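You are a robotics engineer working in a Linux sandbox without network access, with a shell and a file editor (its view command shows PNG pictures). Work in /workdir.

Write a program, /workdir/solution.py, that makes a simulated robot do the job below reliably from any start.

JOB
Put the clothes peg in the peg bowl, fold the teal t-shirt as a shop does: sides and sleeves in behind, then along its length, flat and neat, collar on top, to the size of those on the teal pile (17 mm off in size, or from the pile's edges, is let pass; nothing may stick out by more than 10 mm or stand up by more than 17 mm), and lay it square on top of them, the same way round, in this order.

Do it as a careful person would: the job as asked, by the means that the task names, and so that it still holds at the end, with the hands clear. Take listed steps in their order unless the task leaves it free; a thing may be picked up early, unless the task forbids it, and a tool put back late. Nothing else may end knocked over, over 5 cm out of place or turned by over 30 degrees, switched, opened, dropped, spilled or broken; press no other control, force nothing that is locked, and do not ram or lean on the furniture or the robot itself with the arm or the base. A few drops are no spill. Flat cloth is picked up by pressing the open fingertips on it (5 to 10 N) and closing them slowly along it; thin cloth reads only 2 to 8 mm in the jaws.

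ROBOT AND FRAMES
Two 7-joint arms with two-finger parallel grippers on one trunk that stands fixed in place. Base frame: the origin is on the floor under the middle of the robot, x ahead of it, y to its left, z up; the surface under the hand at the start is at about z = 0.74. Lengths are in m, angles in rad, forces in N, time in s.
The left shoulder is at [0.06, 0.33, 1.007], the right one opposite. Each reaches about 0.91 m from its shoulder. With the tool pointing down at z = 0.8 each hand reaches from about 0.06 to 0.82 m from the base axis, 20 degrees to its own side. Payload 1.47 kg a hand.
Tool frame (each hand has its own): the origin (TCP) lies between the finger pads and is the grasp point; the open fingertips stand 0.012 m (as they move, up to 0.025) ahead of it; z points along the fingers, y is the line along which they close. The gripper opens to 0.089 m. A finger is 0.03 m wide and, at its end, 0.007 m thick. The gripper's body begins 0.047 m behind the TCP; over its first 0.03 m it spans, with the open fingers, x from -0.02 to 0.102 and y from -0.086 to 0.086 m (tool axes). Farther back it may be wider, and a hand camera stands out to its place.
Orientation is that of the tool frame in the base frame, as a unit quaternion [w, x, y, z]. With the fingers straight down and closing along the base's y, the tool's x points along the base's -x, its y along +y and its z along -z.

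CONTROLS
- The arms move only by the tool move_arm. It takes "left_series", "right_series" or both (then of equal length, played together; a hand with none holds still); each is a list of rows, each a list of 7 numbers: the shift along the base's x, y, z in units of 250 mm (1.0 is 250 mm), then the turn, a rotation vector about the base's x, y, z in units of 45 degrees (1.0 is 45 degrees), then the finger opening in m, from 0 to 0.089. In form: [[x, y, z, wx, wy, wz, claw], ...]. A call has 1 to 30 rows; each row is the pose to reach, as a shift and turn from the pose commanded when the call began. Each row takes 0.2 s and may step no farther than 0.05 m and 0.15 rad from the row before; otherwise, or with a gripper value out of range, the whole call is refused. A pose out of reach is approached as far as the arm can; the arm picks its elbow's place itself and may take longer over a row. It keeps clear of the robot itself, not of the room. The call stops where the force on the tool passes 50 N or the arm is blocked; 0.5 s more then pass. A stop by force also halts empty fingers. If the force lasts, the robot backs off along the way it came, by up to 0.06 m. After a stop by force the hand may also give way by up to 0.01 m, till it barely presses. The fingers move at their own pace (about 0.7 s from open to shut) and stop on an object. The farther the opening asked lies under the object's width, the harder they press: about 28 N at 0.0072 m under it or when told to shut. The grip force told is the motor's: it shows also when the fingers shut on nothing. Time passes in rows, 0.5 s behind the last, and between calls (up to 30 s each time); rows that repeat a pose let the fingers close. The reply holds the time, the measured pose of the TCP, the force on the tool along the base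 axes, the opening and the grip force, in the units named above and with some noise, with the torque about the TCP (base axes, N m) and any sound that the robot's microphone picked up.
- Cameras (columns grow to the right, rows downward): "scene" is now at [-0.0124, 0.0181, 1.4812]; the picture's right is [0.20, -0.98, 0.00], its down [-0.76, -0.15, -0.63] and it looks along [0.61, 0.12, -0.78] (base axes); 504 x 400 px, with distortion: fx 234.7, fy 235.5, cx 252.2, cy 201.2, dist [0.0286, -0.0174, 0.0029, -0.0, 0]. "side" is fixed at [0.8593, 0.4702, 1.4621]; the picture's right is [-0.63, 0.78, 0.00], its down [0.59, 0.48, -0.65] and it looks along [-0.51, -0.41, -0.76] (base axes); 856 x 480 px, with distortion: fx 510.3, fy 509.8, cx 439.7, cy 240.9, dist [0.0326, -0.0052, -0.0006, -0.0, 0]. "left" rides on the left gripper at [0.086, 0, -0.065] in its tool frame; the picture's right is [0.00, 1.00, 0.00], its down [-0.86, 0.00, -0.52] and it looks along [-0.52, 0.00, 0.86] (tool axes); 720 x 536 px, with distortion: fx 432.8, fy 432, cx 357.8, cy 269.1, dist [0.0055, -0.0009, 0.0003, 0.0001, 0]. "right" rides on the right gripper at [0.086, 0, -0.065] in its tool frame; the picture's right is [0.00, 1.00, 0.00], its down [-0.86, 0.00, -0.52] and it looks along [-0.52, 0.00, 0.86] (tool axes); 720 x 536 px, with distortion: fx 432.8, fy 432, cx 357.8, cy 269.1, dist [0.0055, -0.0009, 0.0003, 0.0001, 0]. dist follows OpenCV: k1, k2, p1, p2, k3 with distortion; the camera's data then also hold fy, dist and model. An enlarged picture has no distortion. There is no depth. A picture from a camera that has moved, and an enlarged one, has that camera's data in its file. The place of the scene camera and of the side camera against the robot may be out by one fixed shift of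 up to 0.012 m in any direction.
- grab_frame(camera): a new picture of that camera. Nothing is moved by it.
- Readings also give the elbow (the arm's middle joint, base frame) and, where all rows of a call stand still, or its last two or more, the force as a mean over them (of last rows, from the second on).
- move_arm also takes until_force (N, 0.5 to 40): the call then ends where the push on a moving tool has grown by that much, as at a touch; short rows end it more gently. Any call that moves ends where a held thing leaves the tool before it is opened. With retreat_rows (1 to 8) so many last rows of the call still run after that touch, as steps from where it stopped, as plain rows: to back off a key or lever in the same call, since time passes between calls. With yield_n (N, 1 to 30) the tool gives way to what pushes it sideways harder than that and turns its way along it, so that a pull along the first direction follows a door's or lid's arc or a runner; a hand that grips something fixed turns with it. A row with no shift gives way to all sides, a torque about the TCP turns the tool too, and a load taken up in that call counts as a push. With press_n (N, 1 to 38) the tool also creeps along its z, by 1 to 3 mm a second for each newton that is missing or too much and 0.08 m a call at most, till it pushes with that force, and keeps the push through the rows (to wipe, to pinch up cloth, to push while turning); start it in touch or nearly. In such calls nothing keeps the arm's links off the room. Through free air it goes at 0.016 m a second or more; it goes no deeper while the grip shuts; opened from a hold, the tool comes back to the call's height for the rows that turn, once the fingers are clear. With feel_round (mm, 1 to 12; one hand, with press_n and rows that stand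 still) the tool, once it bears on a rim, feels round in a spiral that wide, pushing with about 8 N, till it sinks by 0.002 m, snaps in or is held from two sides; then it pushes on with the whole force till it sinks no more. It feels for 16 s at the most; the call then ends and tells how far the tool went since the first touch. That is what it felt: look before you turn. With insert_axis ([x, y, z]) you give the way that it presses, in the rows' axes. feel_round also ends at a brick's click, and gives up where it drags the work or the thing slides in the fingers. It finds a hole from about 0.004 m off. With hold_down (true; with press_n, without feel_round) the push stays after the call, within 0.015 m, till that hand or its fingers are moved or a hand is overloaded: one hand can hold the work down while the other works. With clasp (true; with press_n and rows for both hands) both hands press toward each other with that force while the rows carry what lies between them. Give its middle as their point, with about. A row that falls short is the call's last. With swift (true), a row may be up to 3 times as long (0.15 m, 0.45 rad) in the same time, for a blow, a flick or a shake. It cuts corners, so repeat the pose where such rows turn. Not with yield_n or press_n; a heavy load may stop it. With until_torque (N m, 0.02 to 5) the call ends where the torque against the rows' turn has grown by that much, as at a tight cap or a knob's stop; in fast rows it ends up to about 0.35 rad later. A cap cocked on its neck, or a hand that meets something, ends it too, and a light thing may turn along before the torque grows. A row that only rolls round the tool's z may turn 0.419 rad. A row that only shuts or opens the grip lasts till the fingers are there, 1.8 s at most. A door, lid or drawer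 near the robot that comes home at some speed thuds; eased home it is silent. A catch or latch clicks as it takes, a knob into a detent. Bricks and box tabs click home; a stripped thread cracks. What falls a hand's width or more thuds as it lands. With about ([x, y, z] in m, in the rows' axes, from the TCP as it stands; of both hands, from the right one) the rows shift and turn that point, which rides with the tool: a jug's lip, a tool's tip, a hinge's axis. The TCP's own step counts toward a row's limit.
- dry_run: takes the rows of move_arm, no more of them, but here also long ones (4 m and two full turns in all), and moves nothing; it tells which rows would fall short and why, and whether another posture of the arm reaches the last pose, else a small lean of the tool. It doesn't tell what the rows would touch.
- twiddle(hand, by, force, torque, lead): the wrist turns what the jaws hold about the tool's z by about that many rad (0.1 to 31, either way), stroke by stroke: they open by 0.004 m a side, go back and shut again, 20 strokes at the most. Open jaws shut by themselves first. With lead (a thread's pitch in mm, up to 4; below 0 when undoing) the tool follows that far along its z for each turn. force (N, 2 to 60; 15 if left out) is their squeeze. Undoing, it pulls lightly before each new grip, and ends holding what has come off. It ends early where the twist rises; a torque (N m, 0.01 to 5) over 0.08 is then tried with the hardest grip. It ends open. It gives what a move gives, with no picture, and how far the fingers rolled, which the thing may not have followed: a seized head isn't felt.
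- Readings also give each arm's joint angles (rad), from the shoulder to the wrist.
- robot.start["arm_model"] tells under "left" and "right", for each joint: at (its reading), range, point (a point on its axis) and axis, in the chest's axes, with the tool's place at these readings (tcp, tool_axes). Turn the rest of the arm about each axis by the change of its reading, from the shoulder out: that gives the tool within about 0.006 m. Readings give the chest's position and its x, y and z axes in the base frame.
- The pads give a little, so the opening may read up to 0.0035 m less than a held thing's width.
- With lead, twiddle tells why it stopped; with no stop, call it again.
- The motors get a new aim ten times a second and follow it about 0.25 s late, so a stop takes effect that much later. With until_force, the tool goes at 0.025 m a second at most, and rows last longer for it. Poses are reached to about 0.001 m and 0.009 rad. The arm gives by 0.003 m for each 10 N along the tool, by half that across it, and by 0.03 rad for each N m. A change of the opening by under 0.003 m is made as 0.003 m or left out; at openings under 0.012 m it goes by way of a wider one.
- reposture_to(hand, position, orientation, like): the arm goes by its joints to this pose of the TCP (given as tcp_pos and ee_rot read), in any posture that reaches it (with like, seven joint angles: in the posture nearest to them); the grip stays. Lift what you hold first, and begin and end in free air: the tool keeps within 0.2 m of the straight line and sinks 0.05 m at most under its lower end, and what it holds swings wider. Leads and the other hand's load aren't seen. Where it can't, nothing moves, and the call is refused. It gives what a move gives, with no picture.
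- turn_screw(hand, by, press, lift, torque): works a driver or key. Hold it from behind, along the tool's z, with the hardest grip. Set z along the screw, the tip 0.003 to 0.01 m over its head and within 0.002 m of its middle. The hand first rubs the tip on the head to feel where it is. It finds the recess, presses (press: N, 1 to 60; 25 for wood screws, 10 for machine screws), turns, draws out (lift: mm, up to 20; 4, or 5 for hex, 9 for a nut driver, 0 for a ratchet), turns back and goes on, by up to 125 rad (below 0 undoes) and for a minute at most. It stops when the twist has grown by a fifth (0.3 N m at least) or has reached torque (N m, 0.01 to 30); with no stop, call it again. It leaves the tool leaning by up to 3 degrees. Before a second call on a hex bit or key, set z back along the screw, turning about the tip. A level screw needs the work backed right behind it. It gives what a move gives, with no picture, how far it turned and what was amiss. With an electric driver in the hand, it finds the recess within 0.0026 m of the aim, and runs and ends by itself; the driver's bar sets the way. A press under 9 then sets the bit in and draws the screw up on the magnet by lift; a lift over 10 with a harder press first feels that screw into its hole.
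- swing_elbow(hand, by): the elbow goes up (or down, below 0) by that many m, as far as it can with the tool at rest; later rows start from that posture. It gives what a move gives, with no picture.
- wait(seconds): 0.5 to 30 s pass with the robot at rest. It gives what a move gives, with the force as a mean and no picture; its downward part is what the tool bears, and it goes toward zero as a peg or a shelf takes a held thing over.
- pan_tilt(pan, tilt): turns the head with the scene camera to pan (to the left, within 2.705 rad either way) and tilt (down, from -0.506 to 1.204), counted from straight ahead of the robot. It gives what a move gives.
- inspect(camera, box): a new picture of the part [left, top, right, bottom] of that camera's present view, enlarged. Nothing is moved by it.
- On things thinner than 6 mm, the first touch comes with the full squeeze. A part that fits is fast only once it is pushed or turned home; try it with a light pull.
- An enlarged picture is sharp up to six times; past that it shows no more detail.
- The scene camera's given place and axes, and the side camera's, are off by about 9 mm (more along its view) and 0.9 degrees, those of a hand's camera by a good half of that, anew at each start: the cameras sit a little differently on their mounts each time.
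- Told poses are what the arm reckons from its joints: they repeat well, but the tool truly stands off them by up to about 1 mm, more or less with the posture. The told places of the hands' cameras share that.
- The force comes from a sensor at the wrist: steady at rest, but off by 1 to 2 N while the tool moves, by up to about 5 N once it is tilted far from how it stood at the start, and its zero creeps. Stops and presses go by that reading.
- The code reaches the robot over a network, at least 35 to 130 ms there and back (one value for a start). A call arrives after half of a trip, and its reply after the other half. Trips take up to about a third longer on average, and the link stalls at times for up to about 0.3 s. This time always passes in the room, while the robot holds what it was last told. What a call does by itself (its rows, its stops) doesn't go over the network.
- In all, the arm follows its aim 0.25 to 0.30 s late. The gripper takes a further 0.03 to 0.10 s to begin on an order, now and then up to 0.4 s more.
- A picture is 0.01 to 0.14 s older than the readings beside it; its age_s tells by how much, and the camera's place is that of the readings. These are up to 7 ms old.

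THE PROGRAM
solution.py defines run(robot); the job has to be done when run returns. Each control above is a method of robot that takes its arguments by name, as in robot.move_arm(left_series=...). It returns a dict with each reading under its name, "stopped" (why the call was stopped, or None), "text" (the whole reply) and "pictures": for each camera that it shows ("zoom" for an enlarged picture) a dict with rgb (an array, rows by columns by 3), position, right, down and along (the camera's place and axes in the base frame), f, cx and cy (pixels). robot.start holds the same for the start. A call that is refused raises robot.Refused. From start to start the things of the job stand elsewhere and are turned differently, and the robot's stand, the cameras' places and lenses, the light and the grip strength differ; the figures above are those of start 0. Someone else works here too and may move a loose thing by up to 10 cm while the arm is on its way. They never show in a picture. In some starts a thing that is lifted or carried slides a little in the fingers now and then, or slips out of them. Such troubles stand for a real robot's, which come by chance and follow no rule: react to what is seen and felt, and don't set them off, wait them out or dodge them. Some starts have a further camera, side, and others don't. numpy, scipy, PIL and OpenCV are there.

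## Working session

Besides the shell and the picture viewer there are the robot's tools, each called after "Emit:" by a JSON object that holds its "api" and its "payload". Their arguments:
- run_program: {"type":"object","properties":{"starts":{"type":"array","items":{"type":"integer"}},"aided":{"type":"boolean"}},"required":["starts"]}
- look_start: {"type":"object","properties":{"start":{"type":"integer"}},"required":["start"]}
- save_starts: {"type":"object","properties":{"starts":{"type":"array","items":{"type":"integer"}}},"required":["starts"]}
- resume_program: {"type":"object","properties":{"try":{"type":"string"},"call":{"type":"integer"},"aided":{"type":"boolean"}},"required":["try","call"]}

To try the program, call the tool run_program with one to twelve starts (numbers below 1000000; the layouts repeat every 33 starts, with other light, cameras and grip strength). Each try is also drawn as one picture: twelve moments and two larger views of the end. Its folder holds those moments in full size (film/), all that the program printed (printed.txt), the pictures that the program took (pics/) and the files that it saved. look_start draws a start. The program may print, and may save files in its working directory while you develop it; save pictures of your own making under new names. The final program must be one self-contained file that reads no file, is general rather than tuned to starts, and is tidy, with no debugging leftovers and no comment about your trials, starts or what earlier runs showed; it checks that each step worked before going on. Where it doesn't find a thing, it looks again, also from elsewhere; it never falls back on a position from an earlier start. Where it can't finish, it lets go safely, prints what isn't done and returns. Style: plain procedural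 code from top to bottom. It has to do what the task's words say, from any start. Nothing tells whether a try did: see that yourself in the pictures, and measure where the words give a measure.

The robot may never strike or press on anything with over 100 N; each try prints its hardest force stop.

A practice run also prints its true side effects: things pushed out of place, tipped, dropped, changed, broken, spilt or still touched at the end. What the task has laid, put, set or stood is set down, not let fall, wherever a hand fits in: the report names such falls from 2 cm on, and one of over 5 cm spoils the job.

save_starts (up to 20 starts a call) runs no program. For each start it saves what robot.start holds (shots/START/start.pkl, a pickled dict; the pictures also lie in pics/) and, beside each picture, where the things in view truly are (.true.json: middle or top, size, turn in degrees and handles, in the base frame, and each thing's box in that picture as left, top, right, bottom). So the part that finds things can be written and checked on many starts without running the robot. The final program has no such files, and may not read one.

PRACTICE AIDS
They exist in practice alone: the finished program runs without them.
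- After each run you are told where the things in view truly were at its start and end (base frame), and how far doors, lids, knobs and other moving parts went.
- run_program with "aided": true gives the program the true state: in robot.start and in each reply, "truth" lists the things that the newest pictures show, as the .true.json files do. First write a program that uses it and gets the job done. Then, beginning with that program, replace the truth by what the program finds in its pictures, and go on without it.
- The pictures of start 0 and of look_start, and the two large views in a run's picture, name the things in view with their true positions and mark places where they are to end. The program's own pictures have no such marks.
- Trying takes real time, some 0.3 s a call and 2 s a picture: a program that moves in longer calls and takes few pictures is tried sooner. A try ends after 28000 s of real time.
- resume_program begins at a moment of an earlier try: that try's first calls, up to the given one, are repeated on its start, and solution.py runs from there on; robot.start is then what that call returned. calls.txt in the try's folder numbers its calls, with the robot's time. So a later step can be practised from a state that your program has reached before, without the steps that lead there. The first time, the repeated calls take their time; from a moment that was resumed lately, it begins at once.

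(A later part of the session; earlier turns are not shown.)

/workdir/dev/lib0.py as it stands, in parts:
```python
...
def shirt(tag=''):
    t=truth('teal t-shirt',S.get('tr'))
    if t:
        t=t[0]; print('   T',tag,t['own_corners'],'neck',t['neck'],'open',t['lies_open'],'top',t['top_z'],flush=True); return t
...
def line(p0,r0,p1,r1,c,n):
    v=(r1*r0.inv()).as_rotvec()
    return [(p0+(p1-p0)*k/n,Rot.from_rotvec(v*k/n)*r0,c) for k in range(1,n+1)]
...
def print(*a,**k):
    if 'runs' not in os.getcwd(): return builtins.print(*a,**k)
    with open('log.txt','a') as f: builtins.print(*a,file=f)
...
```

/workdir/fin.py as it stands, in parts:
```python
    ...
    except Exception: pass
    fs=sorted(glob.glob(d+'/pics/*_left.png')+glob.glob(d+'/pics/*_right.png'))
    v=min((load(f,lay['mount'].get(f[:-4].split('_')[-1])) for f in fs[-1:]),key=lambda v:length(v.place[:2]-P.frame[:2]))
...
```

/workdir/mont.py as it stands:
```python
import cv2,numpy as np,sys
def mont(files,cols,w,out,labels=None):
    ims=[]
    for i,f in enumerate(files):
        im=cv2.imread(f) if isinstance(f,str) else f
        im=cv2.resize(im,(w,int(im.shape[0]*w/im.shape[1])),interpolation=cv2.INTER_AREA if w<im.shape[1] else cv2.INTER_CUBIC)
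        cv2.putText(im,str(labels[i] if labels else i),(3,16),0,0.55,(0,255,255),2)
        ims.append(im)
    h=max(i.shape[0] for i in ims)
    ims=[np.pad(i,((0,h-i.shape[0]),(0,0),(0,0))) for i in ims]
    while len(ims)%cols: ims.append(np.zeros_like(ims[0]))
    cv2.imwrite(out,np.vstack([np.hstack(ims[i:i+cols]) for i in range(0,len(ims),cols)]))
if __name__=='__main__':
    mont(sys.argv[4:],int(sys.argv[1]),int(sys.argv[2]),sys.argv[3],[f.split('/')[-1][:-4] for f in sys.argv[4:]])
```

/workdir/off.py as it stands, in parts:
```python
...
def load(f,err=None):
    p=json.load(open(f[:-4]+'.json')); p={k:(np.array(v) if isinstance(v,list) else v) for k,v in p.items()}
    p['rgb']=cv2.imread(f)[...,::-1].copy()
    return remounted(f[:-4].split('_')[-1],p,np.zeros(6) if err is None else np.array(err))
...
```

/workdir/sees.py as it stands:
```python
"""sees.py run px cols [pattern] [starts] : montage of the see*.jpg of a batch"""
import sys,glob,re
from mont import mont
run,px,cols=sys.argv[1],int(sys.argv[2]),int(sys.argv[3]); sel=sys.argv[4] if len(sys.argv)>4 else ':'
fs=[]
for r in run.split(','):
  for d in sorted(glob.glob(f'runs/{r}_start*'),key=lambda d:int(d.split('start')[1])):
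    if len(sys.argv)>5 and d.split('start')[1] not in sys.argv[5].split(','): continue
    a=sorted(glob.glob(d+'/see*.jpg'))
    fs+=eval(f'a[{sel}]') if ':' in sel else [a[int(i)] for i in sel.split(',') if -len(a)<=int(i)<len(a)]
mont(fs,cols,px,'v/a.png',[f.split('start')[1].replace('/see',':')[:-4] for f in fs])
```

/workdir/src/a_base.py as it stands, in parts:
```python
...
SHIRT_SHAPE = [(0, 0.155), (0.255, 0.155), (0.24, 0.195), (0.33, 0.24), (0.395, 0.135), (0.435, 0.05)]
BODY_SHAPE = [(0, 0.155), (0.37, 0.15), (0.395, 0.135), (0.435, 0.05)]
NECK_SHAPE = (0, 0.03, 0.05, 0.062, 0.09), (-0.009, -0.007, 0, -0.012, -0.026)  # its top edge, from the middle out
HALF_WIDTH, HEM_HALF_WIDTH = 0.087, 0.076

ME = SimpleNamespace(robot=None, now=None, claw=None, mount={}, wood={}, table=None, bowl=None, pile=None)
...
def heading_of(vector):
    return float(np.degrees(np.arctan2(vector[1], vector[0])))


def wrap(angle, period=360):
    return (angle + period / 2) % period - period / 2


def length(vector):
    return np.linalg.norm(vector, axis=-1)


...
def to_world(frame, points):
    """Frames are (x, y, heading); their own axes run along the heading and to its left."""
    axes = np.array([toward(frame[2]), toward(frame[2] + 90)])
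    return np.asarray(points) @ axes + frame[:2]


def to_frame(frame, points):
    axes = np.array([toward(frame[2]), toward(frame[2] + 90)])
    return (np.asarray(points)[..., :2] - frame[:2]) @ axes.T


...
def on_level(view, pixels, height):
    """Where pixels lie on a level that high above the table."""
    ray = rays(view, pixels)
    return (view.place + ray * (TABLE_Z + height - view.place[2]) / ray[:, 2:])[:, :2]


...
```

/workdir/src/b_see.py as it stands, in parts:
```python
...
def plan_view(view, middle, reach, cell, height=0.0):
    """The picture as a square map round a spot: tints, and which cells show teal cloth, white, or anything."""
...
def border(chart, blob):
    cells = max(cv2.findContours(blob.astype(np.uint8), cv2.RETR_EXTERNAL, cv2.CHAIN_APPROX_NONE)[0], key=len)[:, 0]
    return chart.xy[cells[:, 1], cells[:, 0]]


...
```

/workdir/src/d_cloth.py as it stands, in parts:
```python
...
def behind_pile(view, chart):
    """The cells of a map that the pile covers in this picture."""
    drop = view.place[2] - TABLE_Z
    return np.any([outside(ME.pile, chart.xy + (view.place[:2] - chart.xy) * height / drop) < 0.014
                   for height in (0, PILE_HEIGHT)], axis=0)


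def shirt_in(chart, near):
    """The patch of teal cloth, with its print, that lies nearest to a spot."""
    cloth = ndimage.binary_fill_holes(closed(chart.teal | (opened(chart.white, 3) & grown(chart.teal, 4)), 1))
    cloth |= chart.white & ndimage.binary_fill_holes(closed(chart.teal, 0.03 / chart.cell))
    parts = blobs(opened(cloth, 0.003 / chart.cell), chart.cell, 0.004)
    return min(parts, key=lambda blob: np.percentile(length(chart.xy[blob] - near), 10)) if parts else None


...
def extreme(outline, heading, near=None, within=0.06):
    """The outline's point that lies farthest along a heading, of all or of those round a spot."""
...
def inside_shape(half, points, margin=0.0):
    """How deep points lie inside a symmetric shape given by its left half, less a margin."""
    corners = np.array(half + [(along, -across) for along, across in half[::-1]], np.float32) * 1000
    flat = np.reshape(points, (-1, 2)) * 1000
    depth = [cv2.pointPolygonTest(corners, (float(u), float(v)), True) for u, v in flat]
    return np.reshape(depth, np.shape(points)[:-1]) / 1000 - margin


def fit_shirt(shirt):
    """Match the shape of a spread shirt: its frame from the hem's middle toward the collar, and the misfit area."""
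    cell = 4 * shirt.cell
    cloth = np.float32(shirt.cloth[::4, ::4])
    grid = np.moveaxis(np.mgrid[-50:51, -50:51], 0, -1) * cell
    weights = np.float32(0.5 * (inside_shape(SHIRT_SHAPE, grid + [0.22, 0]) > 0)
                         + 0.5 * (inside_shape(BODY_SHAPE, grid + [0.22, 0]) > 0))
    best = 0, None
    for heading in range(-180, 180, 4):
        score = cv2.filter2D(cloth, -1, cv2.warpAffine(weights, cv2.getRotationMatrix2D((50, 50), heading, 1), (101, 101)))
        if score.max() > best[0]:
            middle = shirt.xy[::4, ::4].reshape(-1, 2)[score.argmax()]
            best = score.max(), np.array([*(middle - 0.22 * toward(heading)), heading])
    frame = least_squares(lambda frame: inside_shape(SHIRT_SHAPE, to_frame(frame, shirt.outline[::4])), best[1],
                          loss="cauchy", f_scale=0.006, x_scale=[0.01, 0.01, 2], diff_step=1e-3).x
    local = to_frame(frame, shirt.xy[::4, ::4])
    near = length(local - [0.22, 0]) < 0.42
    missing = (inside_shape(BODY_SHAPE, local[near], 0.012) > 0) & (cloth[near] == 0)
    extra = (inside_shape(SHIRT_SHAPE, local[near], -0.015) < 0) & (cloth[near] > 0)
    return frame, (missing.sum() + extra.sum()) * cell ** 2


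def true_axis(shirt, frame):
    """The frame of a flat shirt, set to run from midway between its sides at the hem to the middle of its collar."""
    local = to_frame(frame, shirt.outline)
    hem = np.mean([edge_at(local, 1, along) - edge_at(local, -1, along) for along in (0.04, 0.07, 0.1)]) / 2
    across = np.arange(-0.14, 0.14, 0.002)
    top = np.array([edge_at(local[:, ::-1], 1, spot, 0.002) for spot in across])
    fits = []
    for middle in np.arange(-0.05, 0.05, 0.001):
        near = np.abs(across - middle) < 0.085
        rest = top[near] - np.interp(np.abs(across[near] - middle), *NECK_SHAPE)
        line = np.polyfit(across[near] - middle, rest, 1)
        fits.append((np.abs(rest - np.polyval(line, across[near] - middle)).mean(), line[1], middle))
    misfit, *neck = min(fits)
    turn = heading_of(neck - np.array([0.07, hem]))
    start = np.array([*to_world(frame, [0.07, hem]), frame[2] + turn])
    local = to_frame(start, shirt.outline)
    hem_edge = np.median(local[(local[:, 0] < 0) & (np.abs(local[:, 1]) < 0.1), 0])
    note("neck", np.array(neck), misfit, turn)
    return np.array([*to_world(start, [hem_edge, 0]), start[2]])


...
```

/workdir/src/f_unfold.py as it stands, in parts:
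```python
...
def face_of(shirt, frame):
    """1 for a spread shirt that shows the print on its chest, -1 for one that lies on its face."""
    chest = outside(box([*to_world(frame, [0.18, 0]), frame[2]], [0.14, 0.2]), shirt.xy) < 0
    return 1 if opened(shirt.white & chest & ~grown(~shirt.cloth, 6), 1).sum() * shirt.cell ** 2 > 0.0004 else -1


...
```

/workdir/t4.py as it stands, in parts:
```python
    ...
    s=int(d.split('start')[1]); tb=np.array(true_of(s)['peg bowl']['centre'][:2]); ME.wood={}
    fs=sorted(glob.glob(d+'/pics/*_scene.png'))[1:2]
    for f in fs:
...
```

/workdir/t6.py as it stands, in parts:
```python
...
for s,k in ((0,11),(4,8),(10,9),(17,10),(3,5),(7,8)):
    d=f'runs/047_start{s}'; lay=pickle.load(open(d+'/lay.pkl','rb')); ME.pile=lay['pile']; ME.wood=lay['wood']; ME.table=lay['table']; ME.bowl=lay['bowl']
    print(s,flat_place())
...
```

```bash
cd /workdir; for s in 4 37 70 0 33 66 17 50 83; do echo "== $s"; grep -E "spread |!!|SLIP|CRASH|pull_taut" runs/048_start$s/log.txt | cut -c1-150; done; python3 sees.py 048 230 7 ":7" 4,37,70,0,33,66
```

```text
== 4
  [81] spread [0.678, 0.257, -161.998] 0.085 -1 None 0
  [111] spread [0.562, 0.359, -155.459] 0.0716 -1 None 0
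pull_taut t=138.8 real=301 0.46
  [162] spread [0.461, 0.067, 92.245] 0.024 1 left side 0
pull_taut t=194.8 real=509 0.4
  [216] spread [0.606, 0.554, -119.962] 0.0458 -1 None 0
  [249] spread [0.557, 0.064, 88.358] 0.0527 -1 None 0
pull_taut t=280.6 real=809 0.475
  [302] spread [0.359, 0.056, 95.858] 0.0572 -1 None 0
pull_taut t=334.9 real=1042 0.395
  [360] spread [0.475, 0.197, 64.304] 0.0201 -1 hem 0
pull_taut t=391.2 real=1235 0.295
[1280s sim 402.5] !! move_arm stopped in row 5 (left hand): the arm was blocked (arm near  l [0.419, 0.556, 0.774] F[1.7, -0.3, -0.1] w0.0296 | r [0.3
CRASH Traceback (most recent call last):
    raise Unfinished("the shirt could not be spread flat")
<run_path>.Unfinished: the shirt could not be spread flat
== 37
  [108] spread [0.675, 0.263, -161.68] 0.0844 -1 None 0
  [140] spread [0.569, -0.009, 94.409] 0.0644 -1 None 0
pull_taut t=170.3 real=323 0.445
  [193] spread [0.472, 0.384, -96.993] 0.0256 1 right side 0
pull_taut t=228.9 real=519 0.4
  [249] spread [0.544, 0.076, 106.577] 0.0441 -1 None 0
  [279] spread [0.546, 0.044, 87.848] 0.0621 -1 None 0
pull_taut t=309.8 real=787 0.49
  [333] spread [0.474, 0.419, -106.374] 0.0262 1 right side 0
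SLIPPED in lay_by_side l[0.312, 0.507, 0.854] w0.03 r[0.552, 0.176, 0.744] w0.0029
  [378] spread [0.475, 0.419, -107.155] 0.0253 1 right side 0
pull_taut t=413.3 real=1149 0.4
CRASH Traceback (most recent call last):
    raise Unfinished("the shirt could not be spread flat")
<run_path>.Unfinished: the shirt could not be spread flat
== 70
  [82] spread [0.679, 0.259, -161.629] 0.0844 -1 None 0
  [112] spread [0.381, 0.509, -95.277] 0.0631 -1 None 0
pull_taut t=142.8 real=306 0.46
  [166] spread [0.469, 0.06, 92.738] 0.0219 1 left side 0
pull_taut t=199.5 real=501 0.4
  [223] spread [0.624, 0.543, -102.57] 0.0613 -1 None 0
  [256] spread [0.55, 0.068, 90.561] 0.0466 -1 None 0
pull_taut t=289.2 real=796 0.49
  [312] spread [0.454, 0.09, 112.853] 0.0406 1 None 0
pull_taut t=350.9 real=1091 0.35
  [375] spread [0.429, 0.191, 51.522] 0.0023 -1 hem 0
pull_taut t=405.0 real=1273 0.265
CRASH Traceback (most recent call last):
    raise Unfinished("the shirt could not be spread flat")
<run_path>.Unfinished: the shirt could not be spread flat
== 0
  [74] spread [0.788, 0.195, -172.086] 0.0859 -1 None 0
  [104] spread [0.572, 0.281, -180.62] 0.077 -1 None 0
pull_taut t=133.5 real=285 0.445
  [159] spread [0.545, -0.0, 80.808] 0.0239 -1 left side 0
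pull_taut t=195.7 real=467 0.4
  [217] spread [0.698, 0.493, -128.534] 0.0265 -1 None 0
  [247] spread [0.564, 0.052, -285.143] 0.0741 -1 None 0
pull_taut t=285.4 real=793 0.43
  [307] spread [0.596, 0.335, -155.654] 0.0577 -1 None 0
pull_taut t=340.1 real=1070 0.365
  [362] spread [0.538, 0.12, 55.175] 0.0032 -1 hem 0
pull_taut t=391.5 real=1248 0.275
CRASH Traceback (most recent call last):
    raise Unfinished("the shirt could not be spread flat")
<run_path>.Unfinished: the shirt could not be spread flat
== 33
  [74] spread [0.788, 0.2, -172.238] 0.0849 -1 None 0
  [104] spread [0.635, 0.352, -150.303] 0.0685 -1 None 0
pull_taut t=135.9 real=283 0.505
  [163] spread [0.621, 0.383, -114.53] 0.0234 -1 right side 0
[389s sim 178.6] !! move_arm None l [0.742, 0.31, 0.743] F[0.2, 0.7, 5.1] w0.0027 | r [0.426, 0.227, 0.869] F[-0.6, -0.4, 0.4] w0.0296 ['right hand ou
[395s sim 179.9] !! move_arm None l [0.742, 0.31, 0.743] F[0.2, 0.8, 5.1] w0.0027 | r [0.427, 0.228, 0.87] F[-0.1, -0.5, 0.3] w0.04 ['right hand out o
[398s sim 180.8] !! move_arm None l [0.742, 0.31, 0.743] F[0.0, 0.7, 5.1] w0.0027 | r [0.427, 0.228, 0.869] F[-0.3, -0.4, 0.1] w0.04 ['right hand out 
[418s sim 185.0] !! move_arm None l [0.742, 0.31, 0.743] F[0.1, 0.5, 5.0] w0.0027 | r [0.433, 0.226, 0.887] F[-0.4, -0.5, 0.3] w0.03 ['right hand out 
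[422s sim 185.9] !! move_arm None l [0.742, 0.31, 0.743] F[0.2, 0.6, 5.1] w0.0027 | r [0.433, 0.226, 0.887] F[-0.3, -0.7, 0.6] w0.03 ['right hand out 
[426s sim 186.7] !! move_arm None l [0.742, 0.31, 0.743] F[0.3, 0.8, 5.0] w0.0027 | r [0.434, 0.226, 0.882] F[-0.3, -0.5, 0.7] w0.04 ['right hand out 
[437s sim 188.9] !! move_arm None l [0.742, 0.31, 0.743] F[0.1, 0.5, 5.0] w0.0027 | r [0.433, 0.227, 0.864] F[0.0, -0.5, 0.8] w0.04 ['right hand out o
[455s sim 192.4] !! move_arm None l [0.742, 0.31, 0.743] F[0.2, 0.6, 5.3] w0.0027 | r [0.438, 0.227, 0.891] F[-0.4, -0.7, 0.4] w0.03 ['right hand out 
SLIPPED in lay_by_side l[0.742, 0.31, 0.743] w0.0027 r[0.438, 0.227, 0.891] w0.03
  [212] spread [0.623, 0.379, -116.188] 0.0251 -1 right side 0
[554s sim 227.4] !! move_arm None l [0.743, 0.298, 0.743] F[-0.6, 0.7, 5.2] w0.0036 | r [0.426, 0.221, 0.873] F[-0.3, -0.6, 0.5] w0.0888 ['right hand 
[561s sim 228.8] !! move_arm None l [0.743, 0.298, 0.743] F[-0.6, 0.6, 5.0] w0.0036 | r [0.426, 0.221, 0.873] F[-0.2, -0.5, 0.8] w0.04 ['right hand ou
[564s sim 229.6] !! move_arm None l [0.743, 0.298, 0.743] F[-0.6, 0.6, 5.0] w0.0036 | r [0.426, 0.221, 0.871] F[-0.5, -0.6, 0.8] w0.04 ['right hand ou
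[583s sim 233.4] !! move_arm None l [0.743, 0.298, 0.743] F[-0.5, 0.6, 5.0] w0.0036 | r [0.426, 0.214, 0.938] F[-0.2, -0.5, 0.5] w0.03 ['right hand ou
[588s sim 234.3] !! move_arm None l [0.743, 0.298, 0.743] F[-0.7, 0.8, 6.0] w0.0036 | r [0.429, 0.22, 0.923] F[-0.7, 0.1, 0.2] w0.03 ['right hand out 
[596s sim 235.7] !! move_arm None l [0.743, 0.298, 0.743] F[-0.6, 0.5, 5.2] w0.0036 | r [0.429, 0.22, 0.922] F[-0.3, -0.3, 0.5] w0.04 ['right hand out
[600s sim 236.5] !! move_arm None l [0.743, 0.298, 0.743] F[-0.6, 0.5, 5.1] w0.0036 | r [0.429, 0.22, 0.921] F[-0.3, -0.6, 0.7] w0.04 ['right hand out
[619s sim 240.0] !! move_arm None l [0.743, 0.298, 0.743] F[-0.7, 0.6, 5.3] w0.0036 | r [0.432, 0.212, 0.937] F[0.0, -0.6, 0.3] w0.03 ['right hand out
SLIPPED in lay_by_side l[0.743, 0.298, 0.743] w0.0036 r[0.432, 0.212, 0.937] w0.03
  [261] spread [0.624, 0.4, -112.911] 0.0228 -1 right side 0
[710s sim 275.9] !! move_arm None l [0.742, 0.295, 0.743] F[-0.2, 0.5, 4.8] w0.004 | r [0.424, 0.219, 0.873] F[-0.4, -0.4, 0.6] w0.0884 ['right hand o
[714s sim 276.7] !! move_arm None l [0.742, 0.295, 0.743] F[-0.3, 0.7, 4.8] w0.0036 | r [0.424, 0.218, 0.872] F[-0.3, -0.6, 0.6] w0.0396 ['right hand 
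[718s sim 277.6] !! move_arm None l [0.742, 0.295, 0.743] F[-0.5, 0.7, 5.0] w0.0036 | r [0.424, 0.218, 0.872] F[-0.6, -0.4, 0.6] w0.0396 ['right hand 
[737s sim 281.5] !! move_arm None l [0.742, 0.295, 0.743] F[-0.3, 0.6, 4.9] w0.0036 | r [0.429, 0.218, 0.897] F[-0.2, -0.8, 0.4] w0.03 ['right hand ou
[741s sim 282.4] !! move_arm None l [0.742, 0.295, 0.743] F[-0.6, 0.6, 4.9] w0.0036 | r [0.429, 0.218, 0.897] F[-0.1, -0.5, 0.7] w0.03 ['right hand ou
[745s sim 283.2] !! move_arm None l [0.742, 0.295, 0.743] F[-0.5, 0.5, 4.9] w0.0036 | r [0.429, 0.218, 0.897] F[-0.5, -0.9, 0.2] w0.04 ['right hand ou
[749s sim 284.0] !! move_arm None l [0.742, 0.295, 0.743] F[-0.4, 0.6, 4.9] w0.0036 | r [0.429, 0.218, 0.897] F[-0.4, -0.7, 0.8] w0.04 ['right hand ou
[766s sim 287.5] !! move_arm None l [0.742, 0.295, 0.743] F[-0.4, 0.6, 4.9] w0.0036 | r [0.433, 0.217, 0.924] F[-0.3, -0.2, 0.1] w0.03 ['right hand ou
SLIPPED in lay_by_side l[0.742, 0.295, 0.743] w0.0036 r[0.433, 0.217, 0.924] w0.03
  [307] spread [0.626, 0.376, -117.485] 0.025 -1 None 0
  [342] spread [0.4, 0.06, 72.006] 0.0537 1 None 0
pull_taut t=376.4 real=1100 0.49
CRASH Traceback (most recent call last):
    raise Unfinished("the shirt could not be spread flat")
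<run_path>.Unfinished: the shirt could not be spread flat
== 66
  [77] spread [0.784, 0.207, -173.176] 0.0851 -1 None 0
  [108] spread [0.606, 0.341, -146.062] 0.0772 -1 None 0
pull_taut t=139.4 real=317 0.445
  [165] spread [0.639, 0.364, -112.826] 0.024 -1 right side 0
pull_taut t=196.6 real=512 0.4
  [219] spread [0.564, 0.438, -93.792] 0.0346 -1 right side 0
pull_taut t=247.5 real=679 0.29
  [271] spread [0.565, 0.313, -107.116] 0.0518 -1 None 0
  [307] spread [0.404, 0.084, 75.026] 0.0604 -1 None 0
pull_taut t=337.8 real=1022 0.475
  [362] spread [0.532, 0.08, 121.417] 0.0602 -1 None 0
pull_taut t=388.7 real=1228 0.29
CRASH Traceback (most recent call last):
    raise Unfinished("the shirt could not be spread flat")
<run_path>.Unfinished: the shirt could not be spread flat
== 17
  [76] spread [0.645, 0.207, -175.371] 0.0859 -1 None 0
  [104] spread [0.557, 0.299, -169.005] 0.0701 -1 None 0
pull_taut t=132.6 real=276 0.43
  [156] spread [0.51, 0.494, -106.204] 0.0218 1 right side 0
pull_taut t=196.2 real=487 0.4
  [221] spread [0.53, 0.092, 114.375] 0.0444 1 None 0
  [257] spread [0.516, 0.048, 85.288] 0.0647 -1 None 0
pull_taut t=290.6 real=776 0.505
  [315] spread [0.497, 0.502, -116.399] 0.0292 1 right side 0
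pull_taut t=347.8 real=1050 0.4
  [371] spread [0.415, 0.462, -76.767] 0.0242 -1 right side 0
pull_taut t=404.6 real=1284 0.4
CRASH Traceback (most recent call last):
    raise Unfinished("the shirt could not be spread flat")
<run_path>.Unfinished: the shirt could not be spread flat
== 50
  [81] spread [0.644, 0.216, -176.065] 0.0838 -1 None 0
  [111] spread [0.363, 0.466, -89.744] 0.0576 -1 None 0
pull_taut t=137.8 real=289 0.445
  [161] spread [0.424, 0.143, 78.756] 0.0257 1 left side 0
pull_taut t=195.6 real=492 0.4
  [216] spread [0.522, 0.262, 75.998] 0.0462 -1 None 0
  [252] spread [0.252, 0.131, 59.768] 0.0493 1 None 0
pull_taut t=280.8 real=777 0.475
  [305] spread [0.44, 0.15, 96.539] 0.0285 1 hem 0
pull_taut t=336.5 real=988 0.31
  [365] spread [0.397, 0.197, 52.896] 0.0014 -1 hem 1
pull_taut t=395.1 real=1201 0.275
CRASH Traceback (most recent call last):
    raise Unfinished("the shirt could not be spread flat")
<run_path>.Unfinished: the shirt could not be spread flat
== 83
  [80] spread [0.648, 0.206, -175.665] 0.0841 -1 None 0
  [111] spread [0.238, 0.113, 43.537] 0.0447 -1 None 0
pull_taut t=140.4 real=283 0.46
  [168] spread [0.5, 0.461, -113.071] 0.0206 -1 right side 0
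pull_taut t=200.5 real=474 0.4
  [220] spread [0.459, 0.457, -84.275] 0.0216 -1 right side 0
pull_taut t=254.2 real=650 0.4
  [275] spread [0.413, 0.474, -66.642] 0.0642 -1 None 0
  [305] spread [0.507, 0.025, 80.116] 0.0703 -1 None 0
[935s sim 329.2] !! move_arm stopped in row 13 (right hand): the held thing left the tool l [0.529, 0.485, 1.102] F[-0.1, -0.2, -0.9] w0.0029 | r [0.4
SLIPPED in lay_by_ends l[0.529, 0.485, 1.102] w0.0029 r[0.465, 0.13, 1.1] w0.0
  [349] spread [0.804, 0.293, -176.711] 0.1027 -1 None 0
CRASH Traceback (most recent call last):
    raise Unfinished("the shirt could not be spread flat")
<run_path>.Unfinished: the shirt could not be spread flat
```

View /workdir/v/a.png

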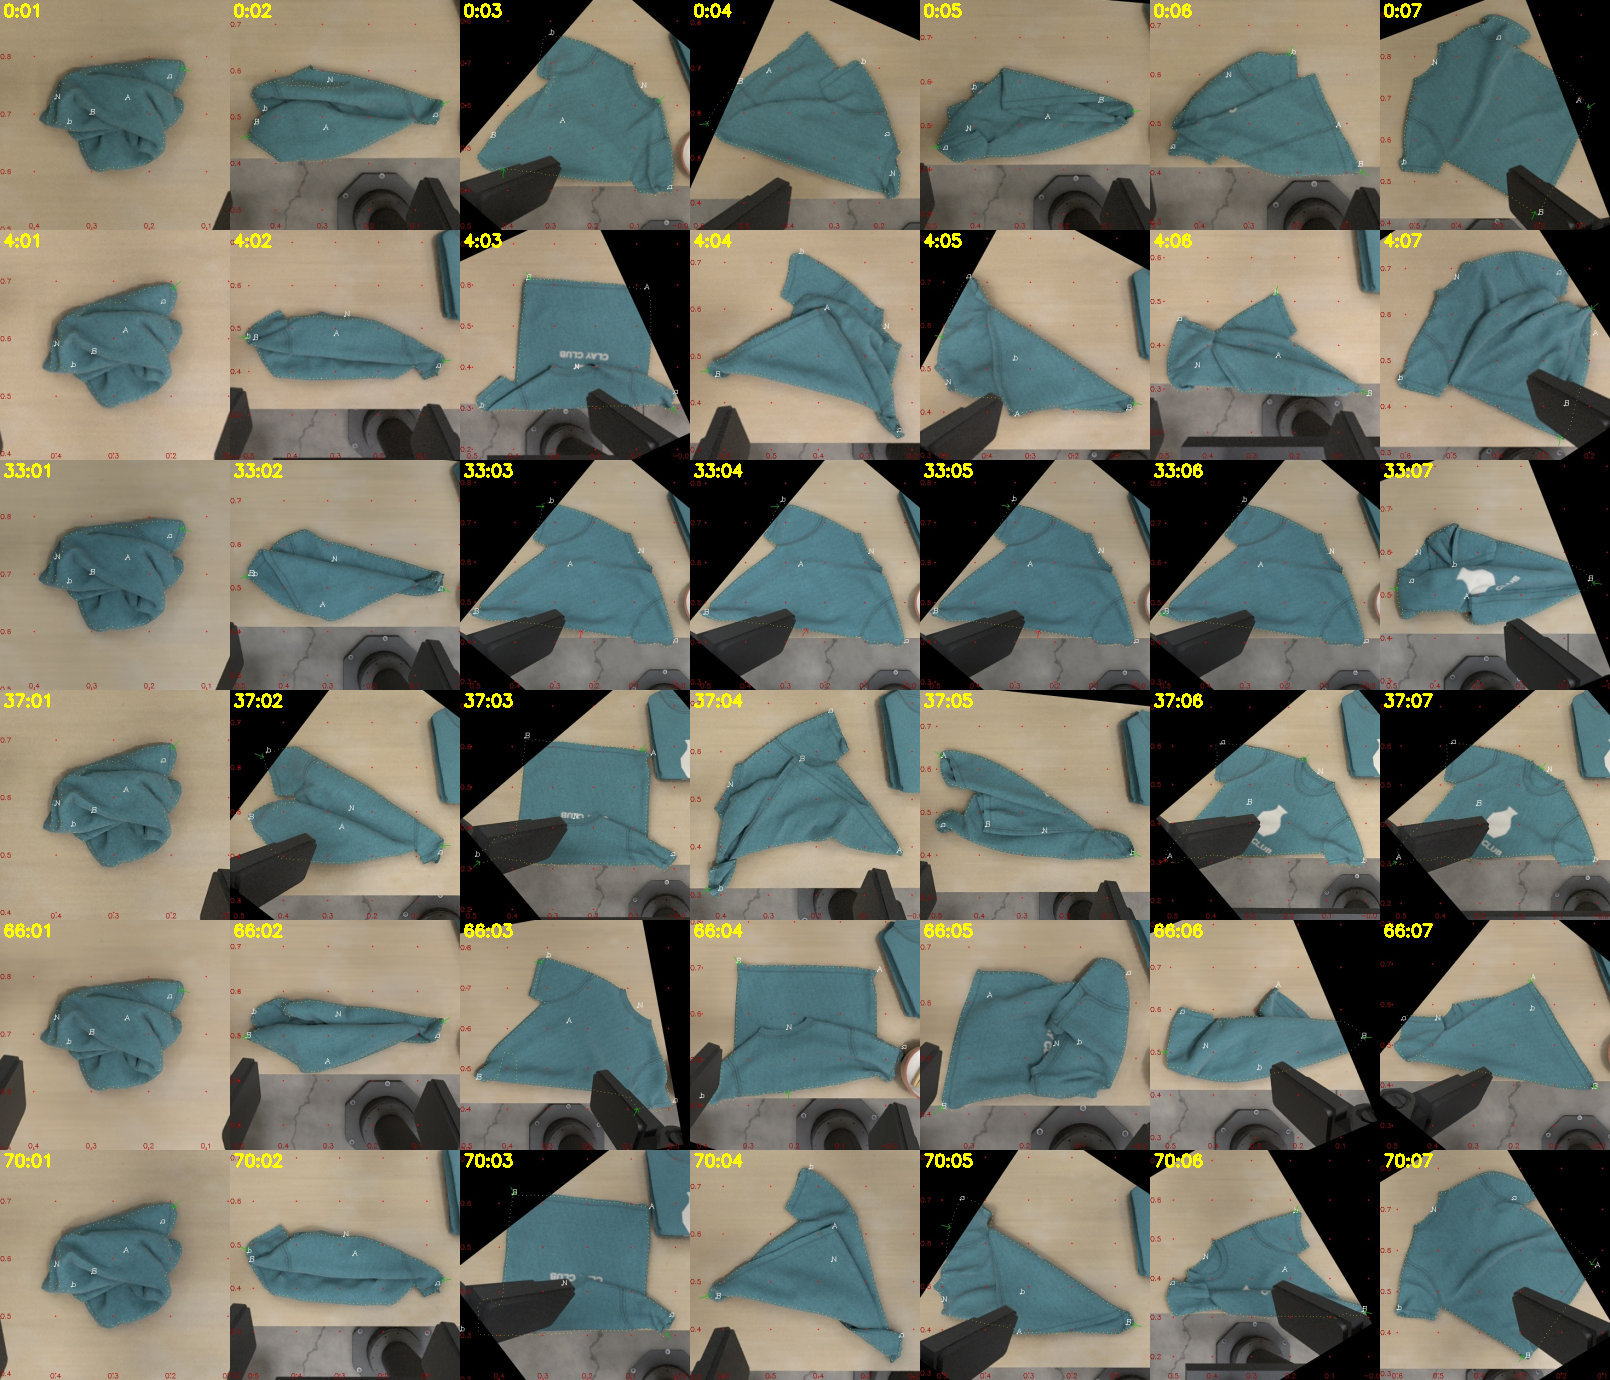

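```bash
cd /workdir
ls runs/048_start50/film | head -20; ls runs/048_start50/pics | tail -3; python3 - <<'E'
from mont import mont
import glob
fs=[sorted(glob.glob(f'runs/048_start{s}/film/*'))[-1] for s in (70,0,50,4)]
print(fs)
mont(fs+['runs/048_start50/see07.jpg','runs/048_start50/see06.jpg'],3,500,'v/a.png')
E
```

```text
00_0s.png
01_23s.png
02_52s.png
03_69s.png
04_95s.png
05_114s.png
06_153s.png
07_186s.png
08_225s.png
09_273s.png
10_352s.png
11_408s.png
249_left.png
251_left.json
251_left.png
['runs/048_start70/film/11_418s.png', 'runs/048_start0/film/11_402s.png', 'runs/048_start50/film/11_408s.png', 'runs/048_start4/film/11_403s.png']
```

View /workdir/v/a.png

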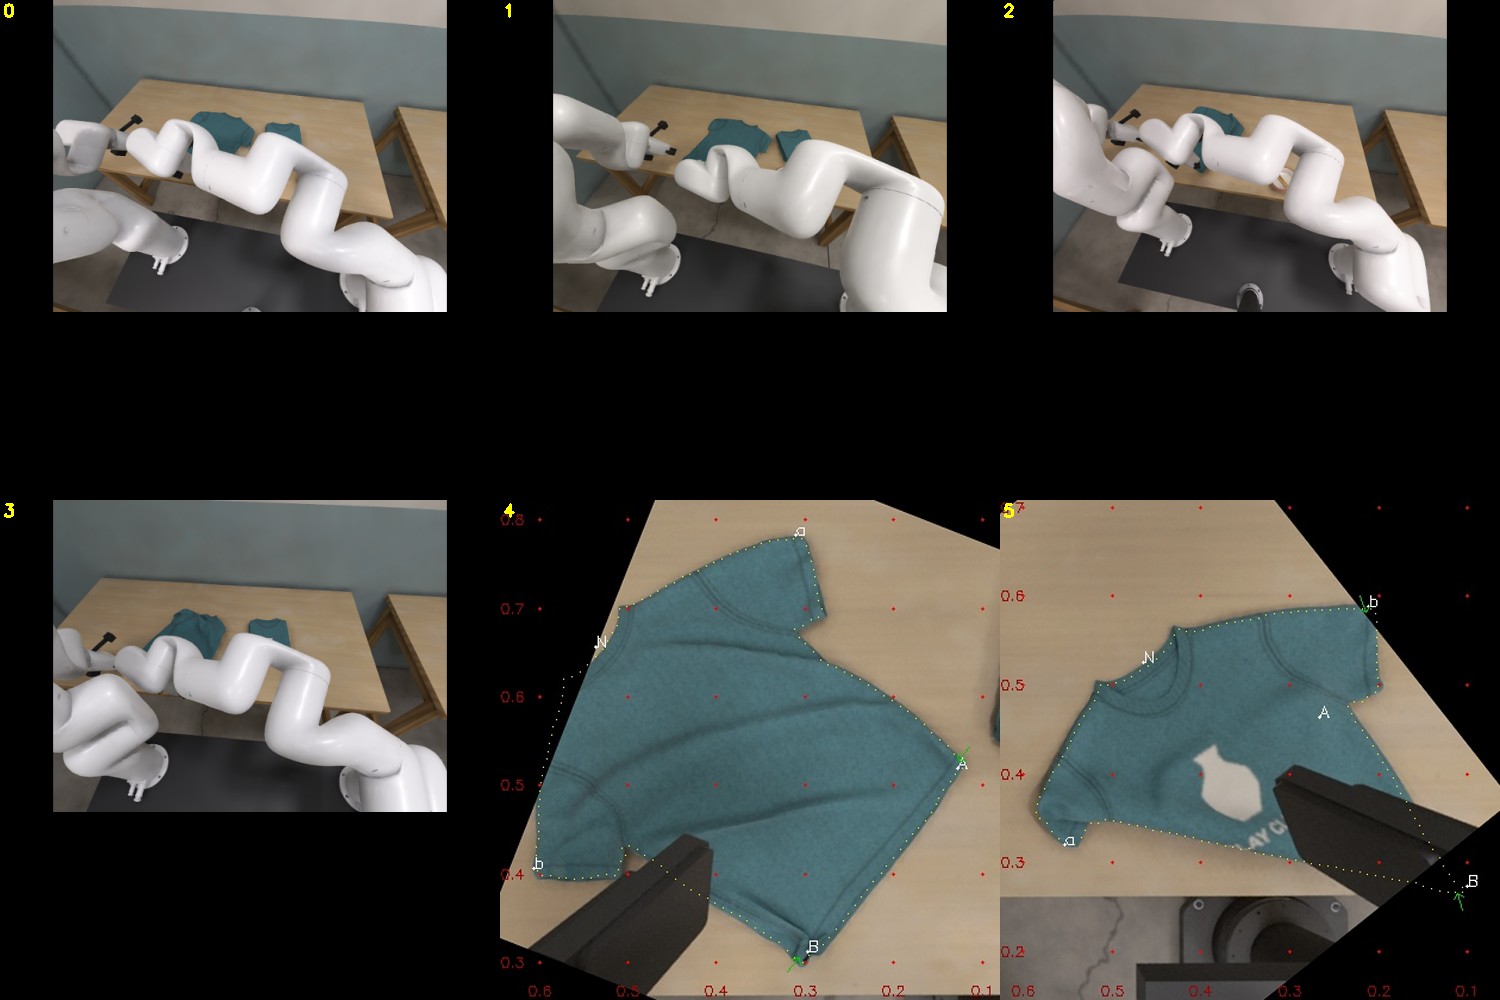

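```bash
cd /workdir; python3 - <<'E'
import re
p='src/d_cloth.py'; s=open(p).read()
i=s.index('def fit_shirt'); j=s.index('def true_axis')
s=s[:i]+'''def find_hem(shirt):
    """Where the hem lies free, as a square end of the right width: a frame from its middle into the shirt, or None."""
    best, hem = 0.011, None
    for heading in range(0, 360, 10):
        corners = [extreme(shirt.outline, heading + 135 * side) for side in (1, -1)]
        width = length(corners[0] - corners[1])
        frame = np.array([*np.mean(corners, 0), wrap(heading_of(corners[0] - corners[1]) - 90)])
        local = to_frame(frame, shirt.outline)
        along, across = local[local[:, 0] < 0.13].T
        misfit = np.minimum(np.abs(along), np.abs(np.abs(across) - width / 2)).mean() + 0.12 * abs(width - HEM_WIDTH)
        if misfit < best and local[:, 0].max() > 0.2:
            best, hem = misfit, frame
    note("hem", hem, best)
    return hem


def hem_corner(shirt, hem, side):
    return extreme(shirt.outline, hem[2] + 135 * side, to_world(hem, [0, side * HEM_WIDTH / 2]))


def unevenness(shirt, hem):
    """The area by which the cloth differs from a shirt that lies flat from that hem; its sleeves may be tucked in."""
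    frame = least_squares(lambda frame: inside_shape(SHIRT_SHAPE, to_frame(frame, shirt.outline[::4])), hem,
                          loss="cauchy", f_scale=0.006, x_scale=[0.01, 0.01, 2], diff_step=1e-3).x
    local, cloth = to_frame(frame, shirt.xy[::4, ::4]), shirt.cloth[::4, ::4]
    near = length(local - [0.22, 0]) < 0.42
    missing = (inside_shape(BODY_SHAPE, local[near], 0.012) > 0) & ~cloth[near]
    extra = (inside_shape(SHIRT_SHAPE, local[near], -0.015) < 0) & cloth[near]
    return (missing.sum() + extra.sum()) * (4 * shirt.cell) ** 2


'''+s[j:]
open(p,'w').write(s)
p='src/a_base.py'; s=open(p).read()
s=s.replace("HALF_WIDTH, HEM_HALF_WIDTH = 0.087, 0.076","HEM_WIDTH = 0.305\nHALF_WIDTH, HEM_HALF_WIDTH = 0.087, 0.076")
open(p,'w').write(s)
E
cat > t7.py <<'E'
from off import *
import re
LAST=[None]
def note(*a): LAST[0]=a
ims=[]
for d in sorted(glob.glob('runs/048_start*'))+sorted(glob.glob('runs/047_start*'))[:0]:
    lay=pickle.load(open(d+'/lay.pkl','rb')); ME.pile=lay['pile']; ME.wood=lay['wood']; ME.table=lay['table']; ME.bowl=lay['bowl']
    fs=sorted(glob.glob(d+'/pics/*_left.png')+glob.glob(d+'/pics/*_right.png')+glob.glob(d+'/pics/*_scene.png'))
    groups=[]
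    for f in fs:
        if 'scene' in f: groups.append([])
        elif groups: groups[-1].append(f)
    for g in [g for g in groups if g][-7:]:
        chart=None
        for f in g:
            v=load(f,lay['mount'].get(f[:-4].split('_')[-1]))
            if chart is None: near=on_level(v,[[358,269]],0)[0]
            new=plan_view(v,near,0.6,0.0015,0.004); new.teal&=~behind_pile(v,new)
            if chart is not None:
                for n in ("teal","white","bright","seen"): setattr(new,n,np.where(chart.seen,getattr(chart,n),getattr(new,n)))
            chart=new
        chart.cloth=shirt_in(chart,near)
        if chart.cloth is None: continue
        chart.outline=border(chart,chart.cloth); chart.points=chart.xy[chart.cloth]
        hem=find_hem(chart)
        im=np.uint8(chart.cloth*160+(chart.white&chart.cloth)*90)[200:600,200:600][::-1,::-1] if 0 else np.uint8(chart.cloth*160+(chart.white&chart.cloth)*90)[160:640,160:640][::-1,::-1]
        im=cv2.cvtColor(cv2.resize(im,(150,150),interpolation=cv2.INTER_AREA),cv2.COLOR_GRAY2BGR)
        f=lambda p:(int(75-(p[1]-near[1])/0.72*150),int(75-(p[0]-near[0])/0.72*150))
        if hem is not None:
            cv2.line(im,f(hem_corner(chart,hem,1)),f(hem_corner(chart,hem,-1)),(0,0,255),2); cv2.putText(im,f'{LAST[0][2]*1000:.1f} {unevenness(chart,hem)*1000:.0f} {face_of(chart,hem)}',(2,145),0,0.45,(0,255,255),1)
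        ims.append(im)
c=7; ims+=[ims[0]*0]*(-len(ims)%c)
cv2.imwrite('v/a.png',np.vstack([np.hstack(ims[i:i+c]) for i in range(0,len(ims),c)]))
E
time python3 t7.py
```

```text
hem None 0.011
hem None 0.011
hem None 0.011
hem None 0.011
hem None 0.011
hem None 0.011
hem None 0.011
hem None 0.011
hem None 0.011
hem [  0.57986995   0.25882959 170.18342151] 0.010007889116398003Traceback (most recent call last):
  File "/workdir/t7.py", line 30, in <module>
    cv2.line(im,f(hem_corner(chart,hem,1)),f(hem_corner(chart,hem,-1)),(0,0,255),2); cv2.putText(im,f'{LAST[0][2]*1000:.1f} {unevenness(chart,hem)*1000:.0f} {face_of(chart,hem)}',(2,145),0,0.45,(0,255,255),1)
                                                                                                       ~~~~~~~^^^
TypeError: 'NoneType' object is not subscriptable

real	0m4.542s
user	0m4.240s
sys	0m0.422s
```

View /workdir/v/a.png

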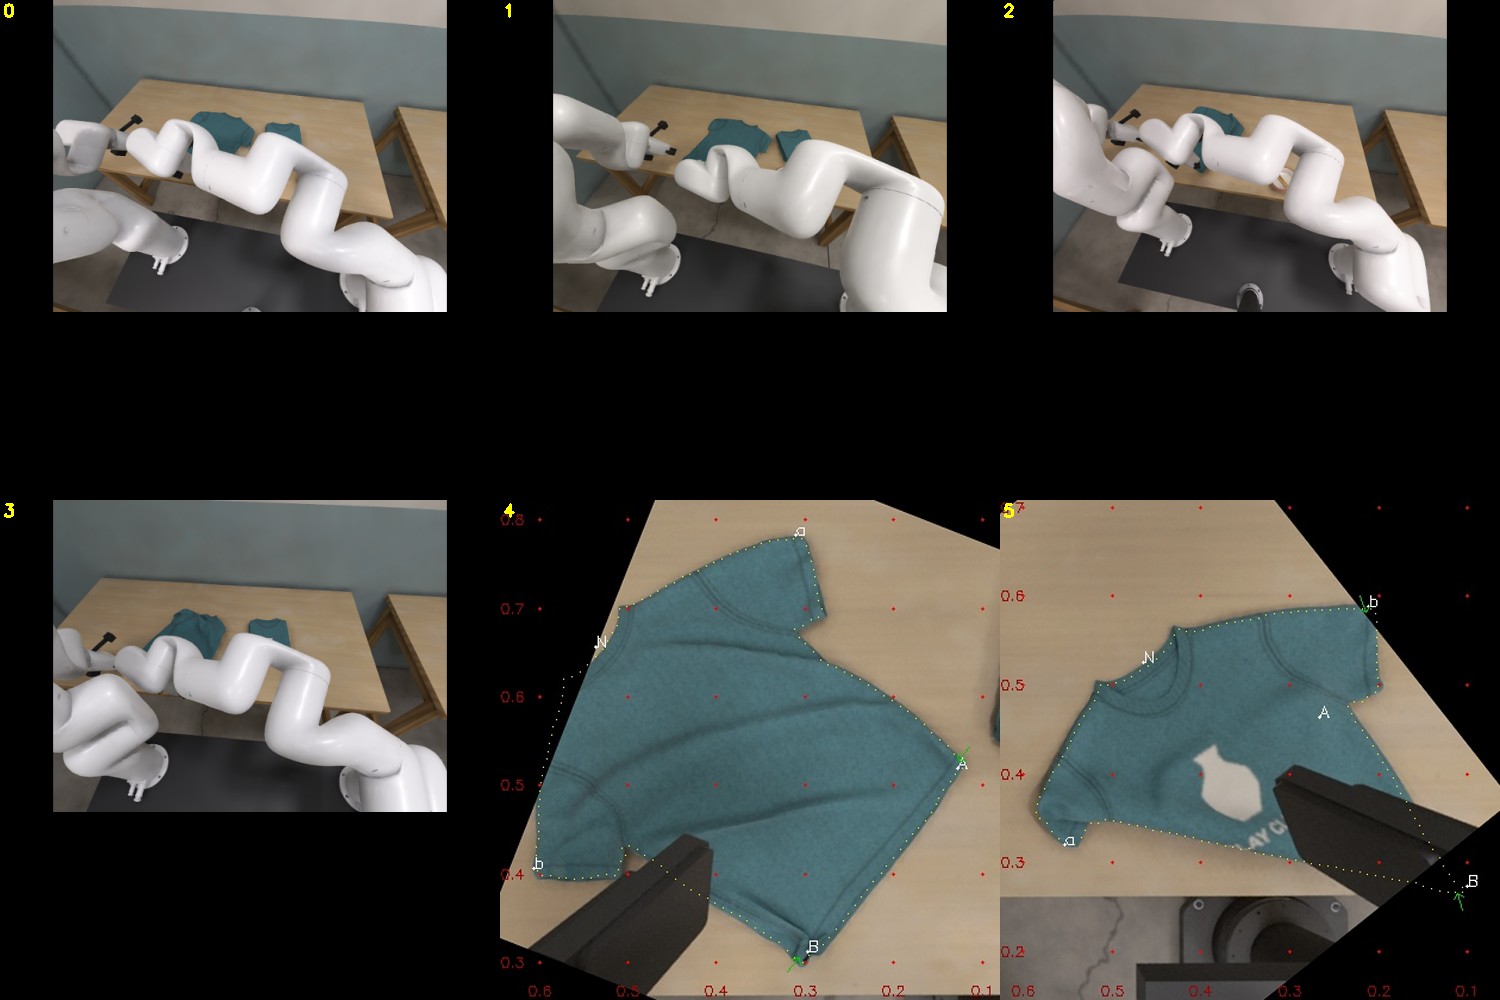

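```bash
cd /workdir; sed -i 's/^def note(\*a): LAST\[0\]=a/import off\ndef note(*a): LAST[0]=a\noff.note=note/' t7.py; sed -i 's/best, hem = 0.011, None/best, hem = 0.03, None/' src/d_cloth.py; time python3 t7.py
```

```text
real	0m31.651s
user	0m30.415s
sys	0m2.152s
```

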